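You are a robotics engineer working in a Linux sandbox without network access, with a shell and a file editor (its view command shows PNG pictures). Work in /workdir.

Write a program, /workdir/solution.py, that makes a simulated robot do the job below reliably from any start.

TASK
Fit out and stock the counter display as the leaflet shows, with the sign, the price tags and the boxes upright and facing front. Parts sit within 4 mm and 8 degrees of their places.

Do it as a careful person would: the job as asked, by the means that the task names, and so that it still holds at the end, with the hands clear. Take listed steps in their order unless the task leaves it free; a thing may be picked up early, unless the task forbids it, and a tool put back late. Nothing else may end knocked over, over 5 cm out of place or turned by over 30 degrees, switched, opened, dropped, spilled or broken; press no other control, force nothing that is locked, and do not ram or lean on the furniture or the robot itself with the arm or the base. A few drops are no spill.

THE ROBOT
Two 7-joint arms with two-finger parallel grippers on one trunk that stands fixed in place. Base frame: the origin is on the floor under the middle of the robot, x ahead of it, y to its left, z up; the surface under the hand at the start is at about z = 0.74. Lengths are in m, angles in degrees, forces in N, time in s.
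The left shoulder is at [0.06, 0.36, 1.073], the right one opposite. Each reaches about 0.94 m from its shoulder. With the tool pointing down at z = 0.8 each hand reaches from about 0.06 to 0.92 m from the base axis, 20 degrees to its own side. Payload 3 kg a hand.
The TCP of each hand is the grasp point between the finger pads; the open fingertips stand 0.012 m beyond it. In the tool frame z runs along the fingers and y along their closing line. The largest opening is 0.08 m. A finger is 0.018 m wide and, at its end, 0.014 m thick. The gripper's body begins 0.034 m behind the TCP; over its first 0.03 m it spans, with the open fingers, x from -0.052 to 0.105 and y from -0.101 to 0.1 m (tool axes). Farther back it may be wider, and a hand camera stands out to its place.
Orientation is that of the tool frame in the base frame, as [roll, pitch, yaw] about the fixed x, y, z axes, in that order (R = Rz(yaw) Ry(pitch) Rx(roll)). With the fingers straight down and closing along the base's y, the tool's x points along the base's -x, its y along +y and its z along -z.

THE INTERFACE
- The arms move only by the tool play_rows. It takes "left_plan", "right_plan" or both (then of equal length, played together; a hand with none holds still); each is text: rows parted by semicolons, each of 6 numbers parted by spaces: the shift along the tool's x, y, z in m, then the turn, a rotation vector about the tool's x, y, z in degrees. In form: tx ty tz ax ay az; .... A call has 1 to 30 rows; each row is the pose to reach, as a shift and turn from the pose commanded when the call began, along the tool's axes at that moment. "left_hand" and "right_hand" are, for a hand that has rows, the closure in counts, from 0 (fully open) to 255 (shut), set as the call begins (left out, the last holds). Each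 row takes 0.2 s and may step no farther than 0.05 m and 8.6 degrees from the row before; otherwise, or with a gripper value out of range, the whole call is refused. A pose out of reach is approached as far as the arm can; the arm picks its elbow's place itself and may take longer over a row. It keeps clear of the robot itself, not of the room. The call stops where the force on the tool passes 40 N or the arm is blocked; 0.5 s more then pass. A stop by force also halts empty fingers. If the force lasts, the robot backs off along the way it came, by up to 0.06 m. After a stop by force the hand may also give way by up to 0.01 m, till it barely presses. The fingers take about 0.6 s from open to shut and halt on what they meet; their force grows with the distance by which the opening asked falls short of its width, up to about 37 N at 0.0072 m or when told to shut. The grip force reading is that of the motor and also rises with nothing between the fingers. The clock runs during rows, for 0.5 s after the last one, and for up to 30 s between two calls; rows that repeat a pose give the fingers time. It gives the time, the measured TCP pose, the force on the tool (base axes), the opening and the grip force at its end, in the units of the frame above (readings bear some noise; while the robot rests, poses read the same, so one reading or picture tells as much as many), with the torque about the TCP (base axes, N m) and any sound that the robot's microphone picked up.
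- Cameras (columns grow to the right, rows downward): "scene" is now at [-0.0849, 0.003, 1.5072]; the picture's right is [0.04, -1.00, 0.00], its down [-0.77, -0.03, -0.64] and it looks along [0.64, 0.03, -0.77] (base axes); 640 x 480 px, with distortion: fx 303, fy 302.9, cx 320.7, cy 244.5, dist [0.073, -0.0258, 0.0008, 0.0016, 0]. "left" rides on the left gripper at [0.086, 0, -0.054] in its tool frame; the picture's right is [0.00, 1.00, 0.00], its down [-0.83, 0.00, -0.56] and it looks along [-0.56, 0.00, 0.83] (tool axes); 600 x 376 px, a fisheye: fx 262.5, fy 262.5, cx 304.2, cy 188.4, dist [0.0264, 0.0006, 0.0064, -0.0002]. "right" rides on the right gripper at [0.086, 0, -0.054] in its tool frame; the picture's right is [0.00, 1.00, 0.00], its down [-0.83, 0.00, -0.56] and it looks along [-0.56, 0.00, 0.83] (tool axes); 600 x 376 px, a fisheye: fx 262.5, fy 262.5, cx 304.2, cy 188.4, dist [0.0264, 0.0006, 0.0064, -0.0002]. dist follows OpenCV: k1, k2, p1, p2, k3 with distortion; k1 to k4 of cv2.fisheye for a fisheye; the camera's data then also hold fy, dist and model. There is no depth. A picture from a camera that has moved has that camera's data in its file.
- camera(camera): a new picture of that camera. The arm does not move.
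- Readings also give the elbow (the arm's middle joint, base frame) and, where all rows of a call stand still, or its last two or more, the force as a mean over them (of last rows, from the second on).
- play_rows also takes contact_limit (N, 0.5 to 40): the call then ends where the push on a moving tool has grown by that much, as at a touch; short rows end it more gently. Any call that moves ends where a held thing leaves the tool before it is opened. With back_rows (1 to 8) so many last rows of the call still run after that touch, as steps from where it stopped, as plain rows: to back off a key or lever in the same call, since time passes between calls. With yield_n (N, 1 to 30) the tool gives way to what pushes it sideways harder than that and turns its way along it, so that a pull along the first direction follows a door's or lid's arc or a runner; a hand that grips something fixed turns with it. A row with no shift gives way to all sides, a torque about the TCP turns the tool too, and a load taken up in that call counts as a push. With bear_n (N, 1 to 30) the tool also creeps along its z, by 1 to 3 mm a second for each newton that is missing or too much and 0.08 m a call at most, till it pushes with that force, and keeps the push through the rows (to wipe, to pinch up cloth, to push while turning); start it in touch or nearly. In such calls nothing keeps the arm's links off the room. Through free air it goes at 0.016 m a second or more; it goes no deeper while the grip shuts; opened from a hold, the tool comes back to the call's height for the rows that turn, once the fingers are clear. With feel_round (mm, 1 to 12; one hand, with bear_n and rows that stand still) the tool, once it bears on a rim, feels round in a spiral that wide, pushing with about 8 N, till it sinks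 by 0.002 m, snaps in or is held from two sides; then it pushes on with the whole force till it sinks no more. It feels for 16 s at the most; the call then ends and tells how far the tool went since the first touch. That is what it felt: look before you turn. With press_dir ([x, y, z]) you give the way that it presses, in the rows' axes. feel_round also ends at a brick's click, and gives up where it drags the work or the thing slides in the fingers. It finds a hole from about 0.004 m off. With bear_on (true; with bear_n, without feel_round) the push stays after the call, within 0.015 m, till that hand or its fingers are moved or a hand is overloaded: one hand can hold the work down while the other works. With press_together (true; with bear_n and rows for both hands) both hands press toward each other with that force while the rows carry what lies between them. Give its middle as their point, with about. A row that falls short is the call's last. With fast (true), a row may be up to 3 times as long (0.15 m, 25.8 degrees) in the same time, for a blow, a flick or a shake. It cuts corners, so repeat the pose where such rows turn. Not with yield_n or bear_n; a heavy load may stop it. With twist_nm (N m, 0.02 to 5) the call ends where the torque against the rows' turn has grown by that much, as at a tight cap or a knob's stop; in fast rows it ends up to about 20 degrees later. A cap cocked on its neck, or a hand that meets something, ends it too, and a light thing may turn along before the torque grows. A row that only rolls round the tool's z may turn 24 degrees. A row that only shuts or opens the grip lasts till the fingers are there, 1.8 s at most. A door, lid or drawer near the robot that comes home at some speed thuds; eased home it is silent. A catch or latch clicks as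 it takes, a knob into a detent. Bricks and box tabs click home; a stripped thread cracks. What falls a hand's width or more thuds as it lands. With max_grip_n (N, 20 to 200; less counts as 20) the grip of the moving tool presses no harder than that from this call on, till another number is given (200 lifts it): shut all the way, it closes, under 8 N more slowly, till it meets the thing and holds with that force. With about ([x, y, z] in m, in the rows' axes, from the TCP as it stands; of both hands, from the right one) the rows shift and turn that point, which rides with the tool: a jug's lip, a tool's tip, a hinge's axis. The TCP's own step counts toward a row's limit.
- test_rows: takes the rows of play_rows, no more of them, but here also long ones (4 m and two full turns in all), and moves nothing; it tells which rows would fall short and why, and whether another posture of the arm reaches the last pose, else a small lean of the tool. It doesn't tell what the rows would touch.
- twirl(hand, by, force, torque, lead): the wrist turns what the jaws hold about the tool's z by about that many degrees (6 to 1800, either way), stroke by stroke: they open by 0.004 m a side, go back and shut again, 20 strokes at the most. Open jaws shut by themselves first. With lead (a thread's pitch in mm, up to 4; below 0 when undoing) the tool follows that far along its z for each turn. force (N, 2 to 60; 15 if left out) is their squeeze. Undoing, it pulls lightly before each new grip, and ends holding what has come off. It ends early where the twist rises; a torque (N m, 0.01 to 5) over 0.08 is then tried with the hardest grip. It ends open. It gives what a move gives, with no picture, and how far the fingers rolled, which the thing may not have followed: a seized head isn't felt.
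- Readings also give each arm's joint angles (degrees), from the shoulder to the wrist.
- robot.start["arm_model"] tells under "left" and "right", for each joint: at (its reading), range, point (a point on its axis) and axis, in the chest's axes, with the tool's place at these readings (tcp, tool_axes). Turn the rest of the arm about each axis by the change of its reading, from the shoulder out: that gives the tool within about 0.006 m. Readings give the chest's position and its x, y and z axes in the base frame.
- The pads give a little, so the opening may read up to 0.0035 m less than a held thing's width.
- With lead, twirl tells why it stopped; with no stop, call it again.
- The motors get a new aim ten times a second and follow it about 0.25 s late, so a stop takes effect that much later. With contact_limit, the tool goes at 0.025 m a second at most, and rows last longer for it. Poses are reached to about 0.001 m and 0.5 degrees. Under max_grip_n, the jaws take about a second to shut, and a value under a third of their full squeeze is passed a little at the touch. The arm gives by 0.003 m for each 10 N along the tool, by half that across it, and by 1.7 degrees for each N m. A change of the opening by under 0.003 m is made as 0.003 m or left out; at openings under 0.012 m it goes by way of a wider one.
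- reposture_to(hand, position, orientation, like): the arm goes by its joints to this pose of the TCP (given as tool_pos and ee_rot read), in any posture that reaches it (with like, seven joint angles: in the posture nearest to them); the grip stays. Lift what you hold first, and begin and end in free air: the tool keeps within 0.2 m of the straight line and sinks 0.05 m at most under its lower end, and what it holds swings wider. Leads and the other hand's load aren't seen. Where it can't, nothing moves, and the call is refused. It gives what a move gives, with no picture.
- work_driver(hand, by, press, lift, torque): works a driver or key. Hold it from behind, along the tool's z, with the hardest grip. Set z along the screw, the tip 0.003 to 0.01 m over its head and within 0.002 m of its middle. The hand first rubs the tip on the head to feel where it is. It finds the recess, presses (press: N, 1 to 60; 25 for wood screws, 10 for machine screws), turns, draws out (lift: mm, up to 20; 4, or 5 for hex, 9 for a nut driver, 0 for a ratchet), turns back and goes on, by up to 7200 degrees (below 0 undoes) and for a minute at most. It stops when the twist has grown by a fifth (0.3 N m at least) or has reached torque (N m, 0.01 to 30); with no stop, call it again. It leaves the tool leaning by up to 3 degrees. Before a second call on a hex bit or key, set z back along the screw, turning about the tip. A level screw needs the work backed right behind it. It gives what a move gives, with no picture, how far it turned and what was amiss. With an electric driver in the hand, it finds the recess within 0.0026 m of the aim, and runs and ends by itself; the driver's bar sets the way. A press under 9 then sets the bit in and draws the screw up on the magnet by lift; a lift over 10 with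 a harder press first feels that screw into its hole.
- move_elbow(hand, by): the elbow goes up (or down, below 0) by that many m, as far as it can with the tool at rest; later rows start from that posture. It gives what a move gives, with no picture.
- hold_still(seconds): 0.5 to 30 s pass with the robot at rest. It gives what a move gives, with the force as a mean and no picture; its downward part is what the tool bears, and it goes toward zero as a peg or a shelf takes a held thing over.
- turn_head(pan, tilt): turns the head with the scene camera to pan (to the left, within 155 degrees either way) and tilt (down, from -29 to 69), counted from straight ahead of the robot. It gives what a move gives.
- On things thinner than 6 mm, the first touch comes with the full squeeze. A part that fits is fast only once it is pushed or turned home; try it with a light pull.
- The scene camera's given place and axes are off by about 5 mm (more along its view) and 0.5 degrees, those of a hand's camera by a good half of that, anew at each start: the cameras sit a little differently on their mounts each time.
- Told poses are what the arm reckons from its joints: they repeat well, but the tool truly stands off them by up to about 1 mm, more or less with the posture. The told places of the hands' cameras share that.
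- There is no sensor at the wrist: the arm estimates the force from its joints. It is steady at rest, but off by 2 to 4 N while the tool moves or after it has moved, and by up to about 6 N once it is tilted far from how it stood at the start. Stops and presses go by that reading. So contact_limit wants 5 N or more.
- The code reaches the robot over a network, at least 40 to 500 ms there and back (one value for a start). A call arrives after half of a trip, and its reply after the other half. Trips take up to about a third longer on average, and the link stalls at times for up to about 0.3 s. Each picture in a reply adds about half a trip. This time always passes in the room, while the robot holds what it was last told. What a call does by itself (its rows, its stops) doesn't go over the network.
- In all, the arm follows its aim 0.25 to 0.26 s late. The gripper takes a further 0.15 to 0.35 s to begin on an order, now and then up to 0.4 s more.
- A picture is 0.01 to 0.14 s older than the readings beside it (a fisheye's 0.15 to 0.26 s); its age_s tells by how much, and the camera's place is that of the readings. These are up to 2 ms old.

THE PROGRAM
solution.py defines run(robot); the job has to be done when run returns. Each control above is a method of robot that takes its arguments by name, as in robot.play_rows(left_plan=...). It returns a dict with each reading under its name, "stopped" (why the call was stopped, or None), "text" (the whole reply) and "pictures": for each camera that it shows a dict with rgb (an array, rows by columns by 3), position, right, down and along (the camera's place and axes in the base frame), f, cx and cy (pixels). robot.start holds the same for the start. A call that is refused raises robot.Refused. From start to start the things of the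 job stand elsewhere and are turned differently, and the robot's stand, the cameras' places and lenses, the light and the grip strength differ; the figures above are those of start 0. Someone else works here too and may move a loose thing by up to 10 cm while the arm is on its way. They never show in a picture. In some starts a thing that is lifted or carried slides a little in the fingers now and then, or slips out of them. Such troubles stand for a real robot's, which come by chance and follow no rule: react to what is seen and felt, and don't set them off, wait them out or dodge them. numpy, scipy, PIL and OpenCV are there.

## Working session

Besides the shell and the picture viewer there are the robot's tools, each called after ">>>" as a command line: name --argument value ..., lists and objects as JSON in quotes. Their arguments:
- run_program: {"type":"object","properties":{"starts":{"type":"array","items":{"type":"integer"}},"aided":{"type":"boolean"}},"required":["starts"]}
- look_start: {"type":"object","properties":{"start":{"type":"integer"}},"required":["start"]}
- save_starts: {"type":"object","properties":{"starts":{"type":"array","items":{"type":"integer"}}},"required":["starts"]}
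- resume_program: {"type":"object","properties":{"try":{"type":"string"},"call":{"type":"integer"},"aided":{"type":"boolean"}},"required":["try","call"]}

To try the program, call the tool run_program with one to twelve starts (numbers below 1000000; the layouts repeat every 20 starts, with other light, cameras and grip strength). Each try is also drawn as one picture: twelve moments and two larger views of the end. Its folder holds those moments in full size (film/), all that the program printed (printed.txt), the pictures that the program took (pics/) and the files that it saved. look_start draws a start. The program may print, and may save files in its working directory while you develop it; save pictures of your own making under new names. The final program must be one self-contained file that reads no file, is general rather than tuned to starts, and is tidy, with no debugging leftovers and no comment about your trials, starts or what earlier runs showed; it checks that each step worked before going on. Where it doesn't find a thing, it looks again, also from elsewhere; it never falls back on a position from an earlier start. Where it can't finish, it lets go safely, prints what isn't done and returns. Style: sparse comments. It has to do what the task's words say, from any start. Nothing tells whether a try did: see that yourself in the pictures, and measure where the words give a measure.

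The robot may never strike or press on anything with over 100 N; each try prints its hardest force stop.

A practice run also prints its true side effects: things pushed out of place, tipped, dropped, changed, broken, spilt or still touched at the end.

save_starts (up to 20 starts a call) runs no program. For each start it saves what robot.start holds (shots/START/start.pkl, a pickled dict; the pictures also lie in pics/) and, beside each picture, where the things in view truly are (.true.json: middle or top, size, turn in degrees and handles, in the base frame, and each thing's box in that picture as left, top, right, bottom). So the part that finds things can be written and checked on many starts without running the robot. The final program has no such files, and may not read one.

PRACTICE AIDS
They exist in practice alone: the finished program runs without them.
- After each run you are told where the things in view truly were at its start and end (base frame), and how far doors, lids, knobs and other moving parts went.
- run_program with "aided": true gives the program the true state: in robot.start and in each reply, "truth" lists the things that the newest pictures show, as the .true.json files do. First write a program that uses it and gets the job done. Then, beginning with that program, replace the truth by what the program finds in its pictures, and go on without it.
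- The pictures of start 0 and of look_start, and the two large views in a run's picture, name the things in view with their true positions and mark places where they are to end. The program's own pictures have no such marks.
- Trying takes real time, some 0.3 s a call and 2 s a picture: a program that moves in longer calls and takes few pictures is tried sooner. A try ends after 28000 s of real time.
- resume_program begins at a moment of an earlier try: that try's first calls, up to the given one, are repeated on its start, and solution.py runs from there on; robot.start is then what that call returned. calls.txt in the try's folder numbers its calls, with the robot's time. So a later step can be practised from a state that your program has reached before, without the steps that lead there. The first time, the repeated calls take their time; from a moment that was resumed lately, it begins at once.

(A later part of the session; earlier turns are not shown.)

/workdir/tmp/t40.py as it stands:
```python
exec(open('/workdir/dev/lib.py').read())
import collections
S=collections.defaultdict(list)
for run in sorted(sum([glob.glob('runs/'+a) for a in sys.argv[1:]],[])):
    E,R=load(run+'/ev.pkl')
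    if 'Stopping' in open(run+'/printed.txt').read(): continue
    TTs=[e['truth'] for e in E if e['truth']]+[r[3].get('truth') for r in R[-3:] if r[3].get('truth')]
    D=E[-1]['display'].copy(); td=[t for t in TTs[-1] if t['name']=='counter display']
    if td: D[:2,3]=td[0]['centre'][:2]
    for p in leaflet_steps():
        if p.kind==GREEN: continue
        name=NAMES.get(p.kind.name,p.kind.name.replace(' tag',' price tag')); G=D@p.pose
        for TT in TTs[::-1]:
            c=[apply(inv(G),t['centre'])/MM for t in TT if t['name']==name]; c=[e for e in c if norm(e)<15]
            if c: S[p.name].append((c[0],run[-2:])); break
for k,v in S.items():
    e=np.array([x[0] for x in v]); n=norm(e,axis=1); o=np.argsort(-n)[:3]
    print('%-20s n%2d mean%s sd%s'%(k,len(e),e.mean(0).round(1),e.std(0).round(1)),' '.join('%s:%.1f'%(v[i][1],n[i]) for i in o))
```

```bash
cd /workdir; grep FINAL runs/046_*/log.txt | cut -c1-900; python3 tmp/t40.py '046_*' | tail -40
```

```text
runs/046_start150/log.txt:FINAL 2 unseen; silver roll, front [-1.6 -1.5 0.4]; silver roll, back [-1.6 0.6 0.4]
runs/046_start151/log.txt:FINAL 2 unseen; top box, front [-0.4 -2.5 0.4]; silver roll, back [-1.6 0.6 0.5]
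runs/046_start152/log.txt:FINAL 2 unseen; silver roll, front [-1.7 -1.6 0.4]; sign [0.3 -1.1 1.2]
runs/046_start153/log.txt:FINAL 2 unseen; box, front [0.8 2.0 0.2]; top box, front [0.6 -2.0 0.2]
runs/046_start154/log.txt:FINAL 2 unseen; green tag [-1.5 -1.5 0.3]; red tag [-1.3 -1.6 -0.5]
runs/046_start155/log.txt:FINAL 2 unseen; sign [1.3 -0.3 1.1]; top box, back [1.6 -0.6 0.2]
runs/046_start156/log.txt:FINAL 2 unseen; red roll, front [-1.5 -1.9 0.3]; sign [1.6 -1.1 1.1]
runs/046_start157/log.txt:FINAL 2 unseen; sign [1.0 -2.1 1.1]; red roll, back [1.6 0.6 0.3]
runs/046_start158/log.txt:FINAL 2 unseen; sign [1.7 -2.1 1.3]; box, front [2.5 0.2 0.4]
runs/046_start159/log.txt:FINAL 2 unseen; silver roll, top [2.3 -1.0 0.1]; sign [1.5 1.7 0.9]
runs/046_start160/log.txt:FINAL 2 unseen; top box, front [0.3 -2.8 0.0]; box, front [1.4 2.2 0.0]
runs/046_start163/log.txt:FINAL 2 unseen; sign [0.8 -1.3 1.2]; yellow tag [-1.5 0.5 0.2]
upper divider        n12 mean[-0.4 -0.1  0.7] sd[0.6 0.4 0.1] 54:2.0 52:1.3 51:1.3
lower divider        n12 mean[-0.   0.1  0.3] sd[0.6 0.4 0.1] 60:1.2 55:1.2 51:1.1
sign                 n12 mean[ 1.1 -0.4  1.1] sd[0.4 1.2 0.1] 58:3.0 57:2.5 59:2.5
yellow tag           n12 mean[-0.1 -0.3  0.1] sd[0.7 0.4 0.1] 63:1.6 57:1.4 54:1.1
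green tag            n12 mean[-0.4 -0.6  0.1] sd[0.7 0.4 0.1] 54:2.2 57:1.7 52:1.4
white tag            n12 mean[-0.2 -0.5 -0.7] sd[0.7 0.4 0.1] 54:1.7 52:1.6 57:1.2
red tag              n12 mean[-0.1 -0.7 -0.7] sd[0.8 0.5 0.1] 54:2.1 50:1.5 56:1.5
box, back            n12 mean[0.4 0.5 0.2] sd[0.6 0.9 0.1] 59:2.7 50:2.3 51:1.6
box, front           n12 mean[0.4 0.2 0.2] sd[1.  1.  0.1] 60:2.6 58:2.5 53:2.2
top box, back        n12 mean[0.8 0.1 0.2] sd[0.6 0.7 0.1] 53:2.0 57:1.7 55:1.7
top box, front       n12 mean[ 0.2 -0.3  0.2] sd[0.6 1.3 0.1] 60:2.8 51:2.6 53:2.1
red roll, back       n 9 mean[-0.2  0.2  0.3] sd[0.9 0.3 0.1] 57:1.8 59:1.1 54:1.0
silver roll, back    n12 mean[-0.2  0.7  0.3] sd[1.  0.4 0.1] 60:2.1 51:1.8 50:1.8
silver roll, front   n12 mean[-0.2 -1.   0.3] sd[0.9 0.4 0.1] 52:2.4 50:2.2 59:1.8
silver roll, top     n12 mean[ 0.3 -0.4 -0.2] sd[0.9 0.4 0.5] 59:2.5 60:2.2 56:1.3
red roll, front      n 1 mean[-0.2 -1.5  0.5] sd[0. 0. 0.] 51:1.6
red roll, top        n 2 mean[-0.4 -0.3 -0. ] sd[0.8 0.2 0.5] 58:1.3 52:0.9
```

```bash
cd /workdir; python3 dev/anom.py '046_start160' | grep -v ' scan ' ; grep -n -i 'green roll' runs/046_start160/log.txt | head -30; cat runs/046_start160/printed.txt
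```

```text
== 046_start160
lower divider: r c5.1 s-18 cam+1 ln27 rl0 rel[0 0] t=170
  watch p22 #87 op3.5 F[1.2 -0.9 3.6] true[3.0 0.7 0.2] y0 t0 d[-0.1 0.2 -0.0 -0.0 0.0 0.2]
white tag: l c1.0 s-0 cam-1 ln0 rl0 rel[0 0] t=485
  down p47 #245 short14.7 F[-1.3 0.5 0.4] stopped in row 8 (left hand):  q[56 59 -15 70 16 53 40]
  down p47 #246 short14.5 F[-1.9 0.5 4.0] stopped in row 6 (left hand):  q[56 59 -15 70 16 53 40]
red tag: r c1.5 s-3 cam+1 ln-0 rl0 rel[0 0] t=583
  note p56 #299 off [-2.5 -2.0 1.8 -1.1 0.3 -0.7] true[-2.1 0.4 -0.9] y-0 t0
top box, front: l c3.5 s-27 cam-1 ln-0 rl0 rel[0 22] t=869
  post p82 #416 sup0.86 [-0.0 -4.7 -0.1 -0.0 -0.1 -0.2] e0.96 true[0.1 -0.8 0.1] y-0 t0
  again p83 #418 sup0.76 [0.1 -5.0 0.3 -0.0 -0.1 -0.3] e0.88 true[-0.0 -0.5 -0.3] y-0 t0
  note p83 #418 off [0.1 -4.9 0.3 0.0 -0.1 -0.3] true[0.1 -5.4 0.0] y-0 t0
  note p83 #418 STRAIGHTEN right [0.0 4.9 -0.0 0.0 0.0 0.3]
green roll, back: l c10.0 s67 cam+1 ln12 rl-31 rel[8 10] t=1072
  watch p94 #483 op42.4 F[1.4 -1.8 -0.7]  d[-4.1 0.6 -4.5 -0.0 4.5 0.6]
  sight p94 #483 sup0.36/247 [1.2 2.1 -0.0 -0.2]
  note p96 #496 off [-4.5 -0.7 0.4 -0.0 0.0 -0.7]
  note p98 #511 SETBACK no hand can take it there
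  note p99 #514 off [-4.3 -0.4 0.1 0.0 0.1 -0.4]
  note p100 #519 SETBACK no hand can take it there
  note p101 #524 off [-4.3 -0.2 0.1 0.0 0.5 -0.4]
  note p102 #527 SETBACK no hand can take it there
  note p103 #530 off [-4.2 -0.5 0.2 0.0 0.5 -0.3]
  note p104 #533 SETBACK no hand can take it there
  note p105 #536 off [-4.4 -0.5 0.3 0.0 0.4 -0.4]
  note p106 #539 SETBACK no hand can take it there
  note p107 #542 off [-4.1 -0.3 0.4 0.0 0.4 -0.4]
  note p108 #545 SETBACK no hand can take it there
  note p109 #548 off [-4.2 -0.3 0.5 0.0 0.4 -0.5]
  note p110 #551 SETBACK no hand can take it there
  note p111 #554 off [-4.3 -0.5 0.5 0.0 0.4 -0.5]
red roll, top: r c2.7 s-25 cam-1 ln-0 rl11 rel[-0 7] t=1984
  sight p152 #752 sup0.37/111 [0.1 -0.5 -0.1 -0.0]
silver roll, top: l c3.8 s22 cam+1 ln0 rl18 rel[-4 11] t=2049
FINAL 2 unseen; top box, front [0.3 -2.8 0.0]; box, front [1.4 2.2 0.0]
174:green roll, back: r c2.3 s-52 cam-1 ln1 rl11 rel[-210 -60] t=982
184:green roll, back: l c10.0 s67 cam+1 ln12 rl-31 rel[8 10] t=1072
232:green roll, front: r c6.7 s-53 cam+1 ln-0 rl7 rel[-7 10] t=1514
244:green roll, top: r c6.4 s-40 cam-1 ln0 rl31 rel[-0 19] t=1587
green roll, back: no hand can take it there
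green roll, back: no hand can take it there
green roll, back: no hand can take it there
green roll, back: no hand can take it there
green roll, back: no hand can take it there
green roll, back: no hand can take it there
green roll, back: no hand can take it there
Not done: green roll, back
```

```bash
cd /workdir; cat src/p6_job.py
```

```text
# ---------------------------------------------------------------- the job

# Where a hand holds a thing up, and where the other hand then looks at it from the side.
SHOW = {hand: shift(0.42, s * 0.13, 1.16) @ DOWN for hand, s in zip(HANDS, (1, -1))}
PEER = {hand: shift(0.42, s * 0.06, 1.17) @ turn('z', -s * 90) @ turn('y', -40) @ DOWN for hand, s in zip(HANDS, (1, -1))}
# By how many mm a thing that sits well in its slot or cradle may seem to be off.
PLAY = {'plate': np.array([1.5, 1.5, 0]), 'roll': np.array([0, 1.5, 0.5]), 'box': np.zeros(3)}
DITHERS = [shift(y=y * MM) for y in (0, 1.5, -1.5, 3, -3)]


class DisplayMoved(Setback):
    pass


class Stuck(Exception):
    """The job can't go on."""


def withdrawn(tool, distance):
    """The tool moved up along its finger pads."""
    return shift(*distance * unit(np.array([0, 0, 1]) - tool[2, 1] * tool[:3, 1])) @ tool


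class Carry:
    """One thing, from the fingers' closing on it till they let go."""

    def __init__(self, room, grasp):
        self.room, self.body, self.grasp = room, room.body, grasp
        self.hand, self.thing, self.kind = grasp.hand, grasp.thing, grasp.thing.kind
        self.clear, self.dithers = lift_height(self.kind) + 8 * MM, cycle(DITHERS)
        self.display = room.display
        self.body.grip(self.hand, 0)
        self.body.arms[self.hand].squeeze = max(self.body.reading[self.hand + '_grasp_force'], 15)
        self.grip = inv(self.thing.pose) @ self.body.tool(self.hand)
        self.across = abs(grasp.pick[:3, 1]).argmax()
        self.grip[self.across, 3] = grasp.pick[self.across, 3]
        self.first_grip, self.first_view = self.grip, self.body.look(self.hand)
        dev('gripped', room, self.first_view, self.thing, self.grip)  #DEV

    @property
    def held(self):
        return self.body.opening(self.hand) > 0.8 * self.kind.half[1]

    @property
    def pose(self):
        return self.body.tool(self.hand) @ inv(self.grip)

    def check(self):
        if not self.held:
            raise Setback('the fingers are empty')

    def headroom(self, tool):
        """How high over this pose the thing is clear even if it has slid down, as far as the arm reaches."""
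        heights = self.clear + np.array([45, 30, 15]) * MM
        return next((h for h in heights if self.body.reaches(self.hand, raised(tool, h))), self.clear)

    def rise(self):
        tool = self.body.tool(self.hand)
        self.body.line(self.hand, raised(tool, self.headroom(tool)))
        self.check()

    def bring(self, tool):
        """Carries the thing through free air, leaving room for it to slide."""
        load = Solid(inv(self.grip) @ shift(z=-12 * MM), np.array(self.kind.half) + [0, 0, 12 * MM])
        if self.kind.form == 'roll':
            load = load._replace(pose=inv(self.body.tool(self.hand)) @ raised(level(self.pose), -12 * MM))
        self.body.travel(self.hand, tool, self.room.obstacles(self.thing), load)
        self.check()

    def watch(self):
        """Takes a picture and notes how the thing now sits in the fingers."""
        view = self.body.look(self.hand)
        self.check()
        if self.across == 0:
            fit = fit_thing([view], Thing(self.kind, self.pose), [], spread(0.5, 2, 2, 3, 0.5, 0.5), (9, 6, 4, 3, 2))
            dev('shown', self.room, view, Thing(self.kind, self.pose), fit)  #DEV
            if fit.support > 0.7:
                self.grip = inv(fit.pose) @ view.tool
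        elif self.kind.form == 'plate':
            self.grip = fit_held_plate(view, self.kind, self.grip, spread(4, 1, 0.7, 0.3, 0.7, 0.3))
        else:
            move, match = slide(self.first_view, view, self.kind, self.first_grip)
            dev('slide', self.room, move, match)  #DEV
            if match > 0.6 and differ(np.eye(4), move, 1.5, 1.5):
                self.grip = self.first_grip @ inv(move)
        dev('watch', self.room, view, self.thing, self.grip)  #DEV
        return view

    def show(self):
        """Holds the thing up for the other hand's camera, to see how it sits in the fingers."""
        body, looker = self.body, other(self.hand)
        self.bring(SHOW[self.hand])
        hand = placed(body.tool(self.hand), hand_solids(body.opening(self.hand)))
        body.travel(looker, PEER[looker], self.room.obstacles(self.thing) + hand)
        starts = [shift(x * MM, 0, z * MM) @ turn('y', pitch) for x, z, pitch in product((0, -9, 9), (0, -9, -18, -27), (0, -9, 9))]
        view = body.look(looker)
        fit = refit([view], Thing(self.kind, self.pose), hand, spread(6, 0.3, 6, 0, 6, 0), starts[1:])
        dev('shown', self.room, view, Thing(self.kind, self.pose), fit)  #DEV
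        if fit.support > 0.5:
            self.grip = inv(fit.pose) @ body.tool(self.hand)
            self.first_grip, self.first_view = self.grip, body.look(self.hand)
        self.room.park(looker)

    def sight(self, target):
        """The target as a new picture shows it, if it lies on the display."""
        room = self.room
        if not room.on_display(target):
            return target
        view = self.watch()
        ends = apply(target, np.outer((-1, 1), [self.kind.half[0], 0, 0]) - [0, 0, self.kind.half[2]])
        blockers = [t.solid for t in room.things if t is not self.thing]
        blockers.append(Solid(self.pose, np.array(self.kind.half) + 2 * MM))
        fit = fit_display(view, room.display, blockers, ends[(ends @ view.tool[:3, 0]).argmax()])
        dev('sight', room, fit)  #DEV
        if fit.support < 0.3:
            if room.steady:
                return target
            raise DisplayMoved('the display is not where it was')
        room.display = room.display @ nudge(offset(room.display, fit.pose) * [0.1, 0.1, 0, 0, 0, 0.1])
        return blend(target, fit.pose @ inv(self.display) @ target, 1 if self.kind.form == 'plate' else 0.6)

    def hover(self, target, height):
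        self.body.settle(self.hand, raised(target @ self.grip, height))

    def lower(self, target, height, limit=7):
        """Creeps down till the thing is so high over target; tells how far short a touch stopped it."""
        stride = 2.5 * MM if self.kind.form == 'plate' else 4 * MM
        short = self.body.feel(self.hand, raised(target @ self.grip, height), limit, stride)
        dev('down', self.room, self.hand, self.thing, short)  #DEV
        self.check()
        return short

    def hook(self, aim, rim):
        """Dips one corner of a plate into the slot, slides it to the slot's end and levels it; tells whether it dipped."""
        dip = tipped(self.kind, 1, 3.5 * MM / self.kind.half[0] / DEG)
        self.lower(aim @ shift(-3.5 * MM) @ dip, rim + 4 * MM, 10)
        if self.lower(aim @ shift(-3.5 * MM) @ dip, rim - 5 * MM, 10) > 3 * MM:
            return False
        self.lower(aim @ shift(2 * MM) @ dip, rim - 5 * MM, 10)
        self.lower(aim @ shift(2 * MM), rim - 6 * MM, 10)
        return True

    def insert(self, aim, target):
        """Lowers a plate into its slot, corner first if need be; tells how far short it ended."""
        rim = self.clear - 20 * MM
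        if self.lower(aim, rim + 6 * MM) > 3 * MM:
            return self.clear
        for straight in [False] if self.kind == SIGN else [True, False, False, False]:
            aim, short = self.sight(target) @ (np.eye(4) if straight else next(self.dithers)), rim
            self.hover(aim, rim + 6 * MM)
            if straight or self.hook(aim, rim):
                short = self.lower(aim, -2 * MM, 10)
                if short > 4.5 * MM:
                    short = self.lower(aim, -2 * MM, 18)
            if not rim - 3 * MM < short < rim + 4.5 * MM:
                break
            self.body.line(self.hand, raised(self.body.tool(self.hand), 8 * MM))
        return short

    def deliver(self, target):
        """Takes the thing from where it is to target; if it won't go down there, looks at the grip and tries again."""
        if not self.held or abs(self.body.opening(self.hand) - 2 * self.kind.half[self.across]) > 8 * MM:
            raise Setback('the fingers missed it')
        for attempt in range(3):
            self.rise()
            if attempt and self.across:
                self.show()
            elif self.kind.form != 'plate' or self.across == 0:
                self.watch()
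            height = self.headroom(target @ self.grip)
            self.bring(raised(target @ self.grip, height))
            aim = self.sight(target)
            self.hover(aim, height)
            short = self.insert(aim, target) if self.kind.form == 'plate' else self.lower(aim, -0.5 * MM)
            if short < (12 if attempt else 6) * MM:
                return
        raise Setback('it does not go into its place')

    def let_go(self, opening):
        self.body.grip(self.hand, opening)
        dev('open', self.room, self.hand, self.thing)  #DEV
        self.body.line(self.hand, withdrawn(self.body.tool(self.hand), 35 * MM), stride=0.008)

    def put_back(self):
        """Returns the thing to where it came from, or else sets it down where it is."""
        if differ(self.pose, self.thing.pose, 2, 10):
            try:
                self.deliver(self.thing.pose)
            except Setback:
                self.body.feel(self.hand, raised(self.body.tool(self.hand), footing(self.kind) - self.pose[2, 3]), 12)
        self.let_go(self.grasp.wide)


class Job:
    def __init__(self, robot):
        self.steps, self.done, self.errors, self.emptied = leaflet_steps(), {}, {}, []
        self.failed, self.way, self.outlooks = [], None, {}
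        self.body = Body(robot)
        self.room = Room(self.body, [place.kind for place in self.steps])

    def spare(self, kind):
        return [t for t in self.room.things if t.kind == kind and t not in self.done.values()]

    def stock(self, kind):
        """The things to choose from; a stray one on the display comes first, then one that lies askew."""
        things = self.spare(kind)
        strays = [t for t in things if self.room.on_display(t.pose)]
        strays += [t for t in things if t.overturned or t.pose[2, 2] < np.cos(10 * DEG)]
        return strays[:1] or things

    def stopovers(self, thing):
        """Free spots for changing hands or grips: a front cradle, an emptied slot, or a tray to stand a box on end."""
        kind, poses = thing.kind, []
        if thing.overturned:
            for spot, yaw, end in product([t for t in self.emptied if t.kind == BOX], range(0, 360, 90), (90, -90)):
                poses.append(raised(spot.pose, BOX.half[0] - BOX.half[2]) @ turn('z', yaw) @ turn('y', end))
        elif self.room.on_display(thing.pose):
            return []
        elif kind.form == 'plate':
            poses = [t.pose for t in self.emptied if t.kind.half == kind.half]
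        else:
            poses = [self.room.display @ seat_pose(kind, x, LOWER[0] - 31, LOWER[1]) for x in (-BAY, BAY)]
        return [pose for pose in poses if not any(overlap(Thing(kind, pose), t) for t in self.room.things if t is not thing)]

    def plan(self, place):
        """A grasp and the move's goal: the place, or a stopover from which the place is easier to serve."""
        room, arms, kind = self.room, self.body.arms, place.kind
        if not self.spare(kind) and not room.search(kind):
            raise Stuck(f'the {kind.name} was not found')
        things, goal = self.stock(kind), room.display @ place.pose
        grasp = None if things[0].overturned else choose_grasp(arms, things, goal, room.obstacles, self.failed)
        cost, via = grasp.cost if grasp else RULED_OUT, goal
        for pose in self.stopovers(things[0]):
            first = cost > 13 and choose_grasp(arms, things, pose, room.obstacles, self.failed)
            there = Thing(kind, pose @ turn('x', things[0].overturned))
            second = first and choose_grasp(arms, [there], goal, lambda _: room.obstacles(first.thing))
            if second and max(first.cost, second.cost) + 3 < cost:
                grasp, cost, via = first, max(first.cost, second.cost) + 3, pose
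        if not grasp or (kind.form == 'roll' and cost > 13 and not differ(goal, things[0].pose, 8, 180)):
            room.confirm(things[0], HANDS, 0)
            raise Setback('no hand can take it there')
        return grasp, via

    def approach(self, place):
        """Brings the open fingers just over a thing for this place, once it is seen to be there."""
        room, body, grasp, doubted = self.room, self.body, None, False
        for _ in range(6):
            if not grasp:
                grasp, goal = self.plan(place)
                dev('grasp', room, place, grasp, goal)  #DEV
            hand, thing, self.way = grasp.hand, grasp.thing, (grasp.hand, grasp.side)
            planned, overturned, on_end = thing.pose, thing.overturned, abs(thing.pose[2, 0]) > 0.99
            there = on_end or room.confirm(thing, [hand], twist(planned @ grasp.pick))
            if not there or differ(planned, thing.pose, 6, 4) or thing.overturned != overturned:
                grasp, doubted = None, False
                continue
            above = withdrawn(thing.pose @ grasp.pick, thing.kind.half[2] - grasp.pick[2, 3] + 30 * MM)
            body.grip(hand, grasp.wide)
            room.go(hand, above)
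            body.settle(hand, above)
            fit = fit_thing([body.look(hand)], thing, room.blockers(thing), spread(1.5, 2, 0.3, 0, 0, 1), (10, 7, 4, 3, 2))
            dev('near', room, None, thing, fit)  #DEV
            if thing.kind.form == 'roll' and fit.ends > 0.85:
                miss = offset(thing.pose, fit.pose)[0]
                thing.pose = thing.pose @ shift(miss - np.clip(miss, -1 * MM, 1 * MM))
            if doubted or (fit.support > 0.42 and fit.ends > 0.3 and not differ(thing.pose, fit.pose, 4, 3)):
                return grasp, goal
            doubted = True
        raise Setback('it is not where it was seen')

    def move(self, place):
        """Carries a thing to this place, or to a stopover on the way."""
        room, body = self.room, self.body
        grasp, goal = self.approach(place)
        hand, thing = grasp.hand, grasp.thing
        above, tool = body.tool(hand), thing.pose @ grasp.pick
        if body.feel(hand, tool, 7, 4 * MM) > 3 * MM:
            body.line(hand, above)
            raise Setback('the fingers met something')
        body.settle(hand, tool)
        if not room.on_display(thing.pose) and not differ(thing.pose, level(thing.pose), 1, 2):
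            self.emptied.append(Thing(thing.kind, thing.pose))
        self.outlooks[place.name] = [hand], twist(goal @ grasp.grip)
        carry, target = Carry(room, grasp), grasp.release @ grasp.grip @ inv(grasp.pick)
        try:
            carry.deliver(target)
        except Setback as setback:
            dev('note', room, 'CARRY', str(setback))  #DEV
            body.call('hold_still', seconds=1)
            if carry.held:
                carry.put_back()
            else:
                lost = carry.pose
                carry.let_go(grasp.slack)
                if norm((lost - goal)[:2, 3]) < 0.04:
                    thing.pose = goal
                else:
                    room.recover(thing, lost)
            raise
        thing.pose, thing.overturned = goal @ turn('x', thing.overturned), 0
        carry.let_go(grasp.slack)

    def straighten(self, box, place):
        """Presses on a box with the fingertips and drags it to its place; tells whether that could be tried."""
        room, body, foot = self.room, self.body, shift(z=-BOX.half[2])
        here, there = level(box.pose @ foot), level(room.display @ place.pose @ foot)
        drag = offset(here, there) * [1, 1, 0, 1, 1, 1]
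        if 'top' in place.name:  # lengthwise it would take the box under it along
            drag[0] = 0
            if not differ(np.eye(4), nudge(drag), 1.6, 2):
                return False
        spots = [(0.03 * abs(x), level(box.pose) @ shift(x * MM, 0, BOX.half[2])) for x in range(-45, 46, 9)]
        press = choose_touch(body.arms, spots, SPAN, room.obstacles(box))
        if not press:
            return False
        (hand, tool), move = press, here @ nudge(drag) @ inv(here)
        dev('note', room, 'STRAIGHTEN', hand, fmt(drag / UN))  #DEV
        body.grip(hand, SPAN)
        room.go(hand, raised(tool, 25 * MM))
        body.settle(hand, raised(tool, 25 * MM))
        if body.feel(hand, raised(tool, -4 * MM), 6) < 14 * MM:
            goal = move @ body.tool(hand)
            body.play(hand, [body.tool(hand)], bear_n=8)
            for _ in range(2):
                goal[2, 3] = body.tool(hand)[2, 3]
                body.play(hand, paced([body.tool(hand), goal], 2 * MM, 1.5 * DEG), bear_n=8)
            box.pose = here @ nudge(0.8 * drag) @ inv(foot)
            box.pose[2, 3] = there[2, 3] + BOX.half[2]
        body.line(hand, raised(body.tool(hand), 30 * MM))
        return True

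    def push_in(self, roll, place):
        """Pushes a roll that lies too far out along its cradle; tells whether that could be tried."""
        room, body = self.room, self.body
        outward = room.display @ place.pose @ turn('z', 180 * (place.pose[0, 3] < 0))
        excess = apply(inv(outward), roll.pose[:3, 3])[0]
        spot = outward @ shift(roll.kind.half[0] + 14 * MM, 0, 11.5 * MM)
        push = 'top' not in place.name and excess > 2 * MM and choose_touch(body.arms, [(0, spot)], 0, room.obstacles(roll))
        if not push:
            return False
        hand, tool = push
        start = shift(*outward[:3, 0] * (excess + 5 * MM)) @ tool
        dev('note', room, 'PUSH', hand, excess / MM)  #DEV
        body.grip(hand, 0)
        room.go(hand, raised(start, 25 * MM))
        body.settle(hand, raised(start, 25 * MM))
        if body.feel(hand, start, 7) < 2 * MM:
            body.feel(hand, tool, 10, 1.5 * MM)
            body.line(hand, start)
            roll.pose = shift(*outward[:3, 0] * -excess) @ roll.pose
        body.line(hand, raised(start, 30 * MM))
        return True

    def inspect(self, place):
        """Takes a close look at this place; tells what thing is in it and by about how many mm it is off."""
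        seat, kind = self.room.display @ place.pose, place.kind
        for thing in self.spare(kind):
            if overlap(thing, Thing(kind, seat)):
                if not self.room.confirm(thing, *self.outlooks.get(place.name, (HANDS, 0))):
                    raise Setback('it is not where it was put')
                thing.pose = max((thing.pose @ turn('z', flip) for flip in flips(kind)), key=lambda T: T[:3, 0] @ seat[:3, 0])
                error = offset(seat, thing.pose)
                dev('note', self.room, 'off', fmt(error / UN), vs_truth(kind, seat))  #DEV
                play = PLAY[kind.form] * MM
                error[:3] -= error[:3].clip(-play, play)
                return thing, max(norm(error[:3]) / MM, 0.6 * norm(error[3:]) / DEG, abs(thing.overturned))
        return None, np.inf

    def fulfil(self, place):
        """Sees to it that the place is well filled, asking a little less of later attempts."""
        self.done.pop(place.name, None)
        self.failed, touches = [], [3.0, 2.7, 2.4] * (place.kind.form != 'plate')
        touch_up = self.straighten if place.kind == BOX else self.push_in
        for tolerance in (3.2, 3.2, 3.2, 3.2, 4, 4, 4, 4, 4, 8):
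            try:
                thing, error = self.inspect(place)
                if touches and touches[-1] < error < 18 and touch_up(thing, place):
                    touches.pop()
                elif error > tolerance:
                    self.move(place)
                else:
                    self.done[place.name], self.errors[place.name] = thing, error
                    return
            except Setback as setback:
                print(f'{place.name}: {setback}')
                dev('note', self.room, 'SETBACK', str(setback))  #DEV
                self.failed.append(self.way)
                if isinstance(setback, DisplayMoved):
                    self.room.find_display()
        raise Stuck(f'gave up on the {place.name}')

    def work(self):
        """Follows the leaflet. What may have been nudged is checked again before it is covered, or at the end."""
        self.room.survey()
        places = {place.name: place for place in self.steps}
        for place in self.steps:
            self.fulfil(place)
            if place.name == 'box, front':
                self.fulfil(places['box, back'])
        for place in self.steps[:-1]:
            if 'top' in place.name:
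                self.fulfil(place)


def run(robot):
    job = Job(robot)
    try:
        job.work()
    except (Setback, Stuck) as reason:
        print('Stopping:', reason)
    for hand in HANDS:
        with suppress(Setback):
            job.room.park(hand)
    left = [place.name for place in job.steps if place.name not in job.done or job.errors[place.name] > 4]
    print('Not done: ' + '; '.join(left) if left else 'The display is fitted out and stocked.')
```

```bash
cd /workdir; sed -n 170,232p runs/046_start160/log.txt | cut -c1-200; cat src/p3_plan.py
```

```text
  note p83 #418 off [0.1 -4.9 0.3 0.0 -0.1 -0.3] true[0.1 -5.4 0.0] y-0 t0
  note p83 #418 STRAIGHTEN right [0.0 4.9 -0.0 0.0 0.0 0.3]
  post p84 #435 sup0.80 [-0.6 0.2 0.0 0.0 -0.2 -0.6] e0.91 true[-0.4 -0.6 -0.0] y0 t0
  note p84 #435 off [-0.4 -0.7 0.0 -0.0 -0.2 -0.6] true[-0.8 -1.3 0.0] y-0 t0
green roll, back: r c2.3 s-52 cam-1 ln1 rl11 rel[-210 -60] t=982
  pre p85 #440 sup0.96 [-0.1 -0.0 -0.1 -0.0 -0.2 -0.3] e1.00 
  near p86 #446 sup0.81 [0.5 0.0 -0.2 -0.0 0.0 0.0] e0.91 
  gripped p87 #452 op42.6 F[-1.6 -0.7 0.8]  d[0.0 -0.0 0.0 0.0 0.0 -0.0]
  slide p88 #454 m0.91 [0.0 0.0 0.0]
  watch p88 #454 op42.6 F[0.1 -0.7 1.0]  d[0.0 -0.0 0.0 0.0 0.0 -0.0]
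  slide p89 #456 m0.93 [0.0 0.0 0.0]
  watch p89 #456 op42.6 F[0.2 -0.2 2.0]  d[0.0 -0.0 0.0 0.0 0.0 -0.0]
  sight p89 #456 sup0.59/437 [0.6 0.1 -0.4 -0.3]
  down p89 #460 short0.9 F[0.0 0.7 2.3]  q[12 26 12 133 16 17 6]
green roll, back: l c10.0 s67 cam+1 ln12 rl-31 rel[8 10] t=1072
  post p90 #466 sup0.77 [0.3 0.4 0.1 0.0 -0.4 -0.4] e1.00 
  near p91 #472 sup0.69 [0.5 0.2 0.0 0.0 -0.0 -0.1] e0.49 
  gripped p92 #478 op42.4 F[1.2 0.1 3.0]  d[-0.0 -0.0 0.0 0.0 0.0 -0.0]
  slide p93 #480 m0.53 [0.0 0.0 0.0]
  watch p93 #480 op42.4 F[1.4 0.4 0.6]  d[-0.0 -0.0 0.0 0.0 0.0 -0.0]
  slide p94 #483 m0.60 [3.5 -0.1 4.5]
  watch p94 #483 op42.4 F[1.4 -1.8 -0.7]  d[-4.1 0.6 -4.5 -0.0 4.5 0.6]
  sight p94 #483 sup0.36/247 [1.2 2.1 -0.0 -0.2]
  down p94 #487 short0.7 F[0.6 -0.4 1.0]  q[3 84 40 26 -11 60 -168]
   #491 reposture_to left [26.0, 42.8, 1.8, 69.0, -10.8, 55.6, -143.6]
   #492 hold_still right [-27.4, -36.2, -14.0, 140.0, -8.5, 75.6, -36.6]
  post p95 #494 sup0.66 [1.2 -0.3 -0.1 -0.0 0.0 -0.5] e0.36 
  again p96 #496 sup0.70 [-4.3 -0.5 0.4 -0.0 0.0 -0.7] e0.90 
  note p96 #496 off [-4.5 -0.7 0.4 -0.0 0.0 -0.7] 
   #499 reposture_to left [-46.1, -34.3, 0.9, 139.8, 0.7, 74.9, -45.8]
   #500 hold_still right [-27.4, -36.2, -14.0, 140.1, -8.5, 75.6, -36.6]
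  post p97 #504 sup0.77 [2.9 -1.2 -0.1 0.0 0.4 0.2] e0.98 
   #509 reposture_to left [24.9, 37.3, 0.8, 65.0, -0.8, 77.7, -24.2]
   #510 hold_still right [-27.6, -36.3, -14.2, 140.2, -8.5, 75.1, -37.0]
  again p98 #511 sup0.72 [2.7 -0.7 -0.4 0.0 -0.1 -0.4] e0.79 
  note p98 #511 SETBACK no hand can take it there
  post p99 #514 sup0.78 [-2.5 0.9 0.1 0.0 0.2 0.7] e0.90 
  note p99 #514 off [-4.3 -0.4 0.1 0.0 0.1 -0.4] 
  post p100 #519 sup0.80 [2.6 -0.9 -0.1 0.0 0.2 -0.2] e1.00 
  note p100 #519 SETBACK no hand can take it there
  post p101 #524 sup0.72 [-2.6 1.1 0.1 0.0 0.1 0.3] e0.93 
  note p101 #524 off [-4.3 -0.2 0.1 0.0 0.5 -0.4] 
  post p102 #527 sup0.79 [2.2 -0.7 -0.0 -0.0 -0.2 0.1] e0.93 
  note p102 #527 SETBACK no hand can take it there
  post p103 #530 sup0.89 [-2.1 0.4 0.1 -0.0 0.2 -0.0] e0.88 
  note p103 #530 off [-4.2 -0.5 0.2 0.0 0.5 -0.3] 
  post p104 #533 sup0.74 [1.9 -0.3 0.0 0.0 -0.2 -0.0] e0.88 
  note p104 #533 SETBACK no hand can take it there
  post p105 #536 sup0.80 [-2.1 0.3 0.1 -0.0 0.2 -0.1] e0.88 
  note p105 #536 off [-4.4 -0.5 0.3 0.0 0.4 -0.4] 
  post p106 #539 sup0.82 [2.2 -0.1 -0.0 -0.0 -0.1 0.1] e0.90 
  note p106 #539 SETBACK no hand can take it there
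  post p107 #542 sup0.77 [-2.0 0.4 0.1 0.0 0.2 -0.1] e0.93 
  note p107 #542 off [-4.1 -0.3 0.4 0.0 0.4 -0.4] 
  post p108 #545 sup0.79 [1.9 -0.5 -0.0 -0.0 -0.2 0.1] e0.90 
  note p108 #545 SETBACK no hand can take it there
  post p109 #548 sup0.80 [-2.0 0.4 0.1 0.0 0.1 -0.2] e0.88 
  note p109 #548 off [-4.2 -0.3 0.5 0.0 0.4 -0.5] 
  post p110 #551 sup0.78 [1.9 -0.4 -0.1 -0.0 -0.1 0.2] e0.90 
  note p110 #551 SETBACK no hand can take it there
  post p111 #554 sup0.78 [-2.0 0.2 0.1 0.0 0.1 -0.2] e0.86 
  note p111 #554 off [-4.3 -0.5 0.5 0.0 0.4 -0.5] 
green roll, front: r c6.7 s-53 cam+1 ln-0 rl7 rel[-7 10] t=1514

# ---------------------------------------------------------------- reach and clearance

RULED_OUT = 40


class Arm:
    """One arm's kinematics, with the elbow kept up."""

    def __init__(self, start, hand):
        model = start['arm_model'][hand]
        chest = frame(start['chest position'], np.array(start['chest axes']).T)
        self.points = apply(chest, model['point'])
        self.axes = unit(np.array(model['axis']) @ chest[:3, :3].T)
        self.home = chest @ frame(model['tcp'], np.array(model['tool_axes']).T)
        self.zero = np.array(model['at']) * DEG
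        self.low, self.high = (np.array(model['range']) + [6, -6]).T * DEG
        self.low[3] = 36 * DEG
        self.low[2] = self.high[2] = 0
        self.neighbour = apply(chest, start['arm_model'][other(hand)]['point'][0])
        self.squeeze = 30

    def forward(self, q):
        T, points, axes = np.tile(np.eye(4), (len(q), 1, 1)), [], []
        for point, axis, angle in zip(self.points, self.axes, (q - self.zero).T):
            points.append(T[:, :3, :3] @ point + T[:, :3, 3])
            axes.append(T[:, :3, :3] @ axis)
            R = Rotation.from_rotvec(np.outer(angle, axis)).as_matrix()
            T = T @ frames(point - R @ point, R)
        return T @ self.home, np.stack(points, 1), np.stack(axes, 1)

    def bearings(self, T):
        """The direction from the shoulder to the wrist, and the tool's twist from it."""
        wrist = T[:, :3, 3] - 0.207 * T[:, :3, 2] - self.points[0]
        bearing, M = np.arctan2(wrist[:, 1], wrist[:, 0]), T @ DOWN
        return bearing, np.arctan2(M[:, 1, 0] - M[:, 0, 1], M[:, 0, 0] + M[:, 1, 1]) - bearing

    def solve(self, T):
        """Joint angles that come nearest to each pose, and by how much they miss it."""
        (bearing, twist), (_, twist0) = self.bearings(T), self.bearings(self.home[None])
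        q = np.tile(np.array([0, 25, 0, 100, 0, 55, 0]) * DEG, (len(T), 1))
        q[:, 0] = self.axes[0, 2] * bearing
        middle = (self.low[6] + self.high[6]) / 2
        q[:, 6] = (self.zero[6] + self.axes[6, 2] * (twist - twist0) - middle + np.pi) % (2 * np.pi) - np.pi + middle
        q = q.clip(self.low, self.high)
        for _ in range(16):
            at, points, axes = self.forward(q)
            swing = Rotation.from_matrix(T[:, :3, :3] @ at[:, :3, :3].transpose(0, 2, 1)).as_rotvec()
            error = np.c_[T[:, :3, 3] - at[:, :3, 3], swing]
            J = np.concatenate([np.cross(axes, at[:, None, :3, 3] - points), axes], 2)
            free = np.ones(q.shape)
            for _ in range(2):
                K = J * free[..., None]
                step = np.linalg.solve(K @ K.transpose(0, 2, 1) + 3e-4 * np.eye(7), K @ error[..., None])[..., 0]
                free[((q <= self.low) & (step <= 0)) | ((q >= self.high) & (step >= 0))] = 0
            q = (q + step / np.maximum(abs(step).max(1, keepdims=True) / 0.35, 1)).clip(self.low, self.high)
        return q, norm(error * [1, 1, 1, 0.2, 0.2, 0.2], axis=1)

    def strain(self, T):
        """A cost for postures near the end of the arm's reach, the end of a joint's travel or the other arm."""
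        q, miss = self.solve(T)
        room = np.minimum(q - self.low, self.high - q)[:, [1, 4, 5, 6]].min(1) / DEG
        cost = 3 * ramp(q[:, 3] / DEG, 65, 36) ** 2 + 3 * ramp(room, 20, 0) ** 2 + 3 * ramp(abs(q[:, 4]) / DEG, 40, 130)
        apart = np.min([norm((T[:, :3, 3] - back * T[:, :3, 2] - self.neighbour)[:, :2], axis=1) for back in (0, 0.2)], 0)
        cost += 3 * ramp(apart, 0.35, 0.27) + RULED_OUT * (apart < 0.27)
        cost += 7 * ramp(q[:, 3] / DEG, 45, 36) + ramp(q[:, 3] / DEG, 150, 168)
        return cost + (miss > 0.7 * MM) * (RULED_OUT + 300 * miss)


FAN = np.array([[0, np.cos(a), np.sin(a)] for a in np.arange(9, 180, 9) * DEG])


def clearance(poses, solids, obstacles):
    """For each pose, a lower bound of the gap between unrotated solids carried at it and the obstacles."""
    centres, halves = np.array([s.pose[:3, 3] for s in solids]), np.array([s.half for s in solids])
    size = (norm(centres, axis=1) + norm(halves, axis=1)).max()
    gap = np.full(len(poses), 0.1)
    for obstacle in obstacles:
        T = inv(obstacle.pose) @ poses
        R = T[:, :3, :3]
        apart = abs(centres @ R.transpose(0, 2, 1) + T[:, None, :3, 3]) - halves @ abs(R).transpose(0, 2, 1)
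        near = (apart - obstacle.half).max(2).min(1) < gap
        near &= norm(np.maximum(abs(T[:, :3, 3]) - obstacle.half, 0), axis=1) < size + gap
        if not near.any():
            continue
        T, R = T[near], R[near]
        own = R.transpose(0, 2, 1)
        fixed = np.r_[np.eye(3), FAN] if obstacle.round else np.eye(3)
        crossed = unit(np.cross(own[:, :, None], np.eye(3)).reshape(-1, 9, 3))
        n = np.concatenate([np.broadcast_to(fixed, (len(T), *fixed.shape)), own, crossed], 1)
        if obstacle.round:
            width = abs(n[..., 0]) * obstacle.half[0] + norm(n[..., 1:], axis=2) * obstacle.half[1]
        else:
            width = abs(n) @ obstacle.half
        width = width + (norm(n, axis=2) < 0.5)
        m = n @ R
        apart = abs(m @ centres.T + n @ T[:, :3, 3:]) - abs(m) @ halves.T - width[..., None]
        gap[near] = np.minimum(gap[near], apart.max(1).min(1))
    return gap


def raised(T, height):
    return shift(z=height) @ T


# ---------------------------------------------------------------- choosing grasps

# pick and grip: the tool's pose in the thing's frame, taking and setting down; wide and slack: the
# openings for that; release: where the thing is let go, just over its seat if the fingers lack room.
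Grasp = namedtuple('Grasp', 'cost hand side thing pick grip release wide slack')


def grip_poses(along, height, side, lean, roll):
    spin = turns('x', roll)
    centres = (spin[:, :, 2] * height[:, None] + np.outer(along, [1, 0, 0])) * MM
    return frames(centres, spin @ turns('y', lean)) @ turn('z', side) @ DOWN


def grasp_bounds(thing, bold):
    """Limits in mm and degrees of: along, height, lean, roll, roll at the pick, drop, miss to the side."""
    kind = thing.kind
    a, _, c = np.array(kind.half) / MM
    if kind.form == 'roll':
        roll, drop, miss = (55, 24, 19) if bold else (45, 11, 9)
        return np.array([[13 - a, a - 13], [3, 6], [-45, 45], [-roll, roll], [-35, 35], [0, drop], [-miss, miss]])
    height, drop = ([c - 22, c - 8], 0) if kind.form == 'plate' else ([c - 20, c - 3], 22)
    skew = 12 * (kind == BOX and abs(tilt(thing.pose)) > 25)  # the closing jaws square it up
    return np.array([[11 - a, a - 11], height, [-60, 60], [0, 0], [-skew, skew], [0, drop], [0, 0]])


def lift_height(kind):
    """How far a thing must rise to be clear of its holder or cradle."""
    return (42 if kind == SIGN else 27) * MM


def tightness(gap, enough, least):
    """A cost that grows as a gap falls under enough mm, and rules it out under least."""
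    gap = gap / MM
    return 4 * np.maximum((enough - gap) / (enough - least), 0) ** 1.5 + RULED_OUT * (gap < least)


def best_opening(tools, openings, obstacles, enough):
    """Of the openings, widest first, the one that leaves the fingers most room, with its cost."""
    costs = np.array([tightness(clearance(tools, fingers(w), obstacles), enough, -1) + 0.3 * k
                      for k, w in enumerate(openings)])
    return costs.min(0), openings[costs.argmin(0)]


def place_costs(arm, kind, goal, side, X, obstacles):
    along, height, lean, roll, _, drop, miss = X.T
    a, width, c = kind.half[0], 2 * kind.half[1], kind.half[2]
    grips = grip_poses(along, height, side, lean, roll)
    release = np.tile(goal, (len(X), 1, 1))
    release[:, :3, 3] += (np.outer(drop, [0, 0, 1]) + np.outer(miss, goal[:3, 1])) * MM
    tools, bare = release @ grips, grip_poses(along, height, side, lean, 0 * roll)
    end = inv(bare @ CAMERA) @ [a if side else -a, 0, c, 1]
    cost = 2 * (along * MM / a) ** 2 + (lean / 30) ** 2 + abs(lean) / 30 + (roll / 40) ** 2 + abs(roll) / 80
    cost += drop / 30 + 0.1 * abs(height - (4.5 if kind.form == 'roll' else c / MM - 22))
    if kind.form == 'roll':
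        cost += drop / 11 + abs(miss) / 8 + 2 * ramp(drop, 11, 24) + 2 * ramp(abs(miss), 9, 19) + RULED_OUT * (abs(miss) > drop)
    if kind == SILVER:  # heavy enough to pivot in a weak grip far from its middle
        cost += 6 * ramp(abs(along) / arm.squeeze, 2.8, 3.1)
    # On letting go the jaws swing wide for a moment. A roll that they nudge rolls back, a box stays off its place.
    cost += (12 if kind == BOX else 1) * ramp(clearance(tools, fingers(width + 14 * MM), obstacles), 2 * MM, -3 * MM)
    cost += 2.5 * ramp(np.arctan2(-end[:, 1], end[:, 2]) / DEG, 20, 36)
    cost += tightness(clearance(bare, PALM + WRIST, [Thing(kind, np.eye(4)).solid]), 12, 6)
    cost += tightness(clearance(tools, PALM + WRIST, obstacles), 14, 2.5)
    slacks = width + np.array([14, 9] if kind.form == 'plate' else [10, 6, 2.5]) * MM
    tight, slack = best_opening(tools, slacks, obstacles, 3)
    above = raised(tools, lift_height(kind) + 8 * MM)
    cost += tight + tightness(clearance(above, hand_solids(width), obstacles), 3, 0)
    return cost + np.maximum(arm.strain(tools), arm.strain(above)), grips, release, slack


def pick_costs(arm, thing, side, flip, X, obstacles):
    kind = thing.kind
    picks = turn('z', flip) @ grip_poses(X[:, 0], X[:, 1], side, X[:, 2], X[:, 4])
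    tools = thing.pose @ picks
    wides = 2 * kind.half[1] + np.array([26, 16] if kind.form == 'plate' else [26, 16, 10, 6, 3]) * MM
    cost, wide = best_opening(tools, wides, obstacles, 6)
    cost += tightness(clearance(tools, PALM + WRIST, obstacles), 14, 2.5) + abs(X[:, 4]) / 30
    cost += 2 * norm(tools[:, :2, 3] - arm.points[0, :2], axis=1)
    return cost + np.maximum(arm.strain(tools), arm.strain(raised(tools, lift_height(kind) + 8 * MM))), picks, wide


def search_grasps(arms, things, goal, obstacles, failed, bold):
    """Yields a grasp for each promising hand and side, improved by random search."""
    kind, effort = things[0].kind, 3 if bold else 1
    low, high = grasp_bounds(things[0], bold).T
    around = obstacles(things[0] if len(things) == 1 else None)
    seeds = []
    for (hand, arm), side in product(arms.items(), (0, 180)):
        near = [t for t in things if norm(t.pose[:3, 3] - arm.points[0]) < 1.05]
        if not near:
            continue
        X = RANDOM.uniform(low, high, (effort * (1200 if kind.form == 'roll' else 300), len(low)))
        X[:, 2:] *= RANDOM.choice([0, 1], X[:, 2:].shape, p=[0.35, 0.65])
        X[:, 5] = np.maximum(X[:, 5], abs(X[:, 6]))
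        cost, options = place_costs(arm, kind, goal, side, X, around)[0], []
        order = np.argsort(cost)[:40 * effort]
        for thing, flip in product(near, flips(kind)):
            total = cost[order] + pick_costs(arm, thing, side, flip, X[order], obstacles(thing))[0]
            options.append((total.min(), hand, side, thing, flip, X[order[np.argsort(total)[:4 * effort]]]))
        seeds.append(min(options, key=lambda s: s[0]))
    least = min([seed[0] for seed in seeds], default=0)
    for first, hand, side, thing, flip, X in seeds:
        if least < 5 and first > 1.5 * least + 2 + 3 * len(failed):
            continue
        for size in np.geomspace(0.12, 0.015, 3 + 2 * effort):
            mutants = np.repeat(X, 30, 0)
            mutants += RANDOM.normal(size=mutants.shape) * (RANDOM.random(mutants.shape) < 0.5) * size * (high - low)
            X = np.r_[X, mutants.clip(low, high)]
            cost, grips, release, slack = place_costs(arms[hand], kind, goal, side, X, around)
            more, picks, wide = pick_costs(arms[hand], thing, side, flip, X, obstacles(thing))
            order = np.argsort(cost + more)
            X, k = X[order[:4 * effort]], order[0]
        cost = cost[k] + more[k] + 3 * failed.count((hand, side))
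        yield Grasp(cost, hand, side, thing, picks[k], grips[k], release[k], wide[k], slack[k])


def end_grasps(arms, thing, goal, obstacles, failed):
    """Yields grasps that take a toppled tag by its two ends, at a slant from which it can be stood at goal."""
    height, slant, back = RANDOM.uniform((-10, -70, -4), (26, 70, 20), (3000, 3)).T
    edge = grid([0], [0], np.linspace(-1, 1, 59) * thing.kind.half[2] / MM)
    for (hand, arm), side in product(arms.items(), (90, -90)):
        grips = frames(np.outer(height, [0, 0, MM]), turns('x', slant)) @ turn('z', side) @ DOWN
        grips[:, :3, 3] -= grips[:, :3, 2] * back[:, None] * MM
        on_pad = (abs((edge - grips[:, None, :3, 3]) @ grips[:, :3, :3] - [0, 0, 3.5 * MM])[..., ::2] < 8.5 * MM).all(2).sum(1)
        cost = 8 * ramp(on_pad, 15, 0) + RULED_OUT * (on_pad < 3) + abs(height - 16) / 10 + (slant / 40) ** 2
        for pose in (thing.pose, goal):
            tools = pose @ grips
            cost += tightness(clearance(tools, fingers(OPEN), obstacles), 4, 1)
            cost += tightness(clearance(tools, PALM + WRIST, obstacles + [Thing(thing.kind, pose).solid]), 10, 2.5)
        best = np.argsort(cost)[:200]
        cost = cost[best] + arm.strain(thing.pose @ grips[best]) + arm.strain(goal @ grips[best])
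        grip = grips[best[cost.argmin()]]
        yield Grasp(cost.min() + 3 * failed.count((hand, side)), hand, side, thing, grip, grip, goal, OPEN, OPEN)


def choose_grasp(arms, things, goal, obstacles, failed=()):
    """The best way to take one of the things to goal, or None. obstacles(thing) lists all but that thing."""
    found = []
    if things[0].toppled and things[0].kind in TAGS.values():
        found += end_grasps(arms, things[0], goal, obstacles(things[0]), failed)
    else:
        for bold in (False, True):
            if not any(grasp.cost < 7 for grasp in found):
                found += search_grasps(arms, things, goal, obstacles, failed, bold)
    return min((grasp for grasp in found if grasp.cost < RULED_OUT), key=lambda grasp: grasp.cost, default=None)


def choose_touch(arms, spots, opening, obstacles):
    """A hand and its pose with the fingertips at one of the spots, which are (cost, frame); None if neither gets there."""
    choices = list(product(spots, range(-24, 25, 8), (90, -90)))
    tools = np.array([T @ turn('x', roll) @ shift(z=12 * MM) @ turn('z', side) @ DOWN for (_, T), roll, side in choices])
    cost = np.array([cost + 0.1 * abs(roll) for (cost, _), roll, _ in choices])
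    cost += tightness(clearance(tools, PALM + WRIST, obstacles), 14, 4)
    cost += tightness(clearance(tools, fingers(opening), obstacles), 4, 1)
    costs = {hand: cost + arm.strain(tools) for hand, arm in arms.items()}
    hand = min(costs, key=lambda hand: costs[hand].min())
    return (hand, tools[costs[hand].argmin()]) if costs[hand].min() < RULED_OUT else None
```

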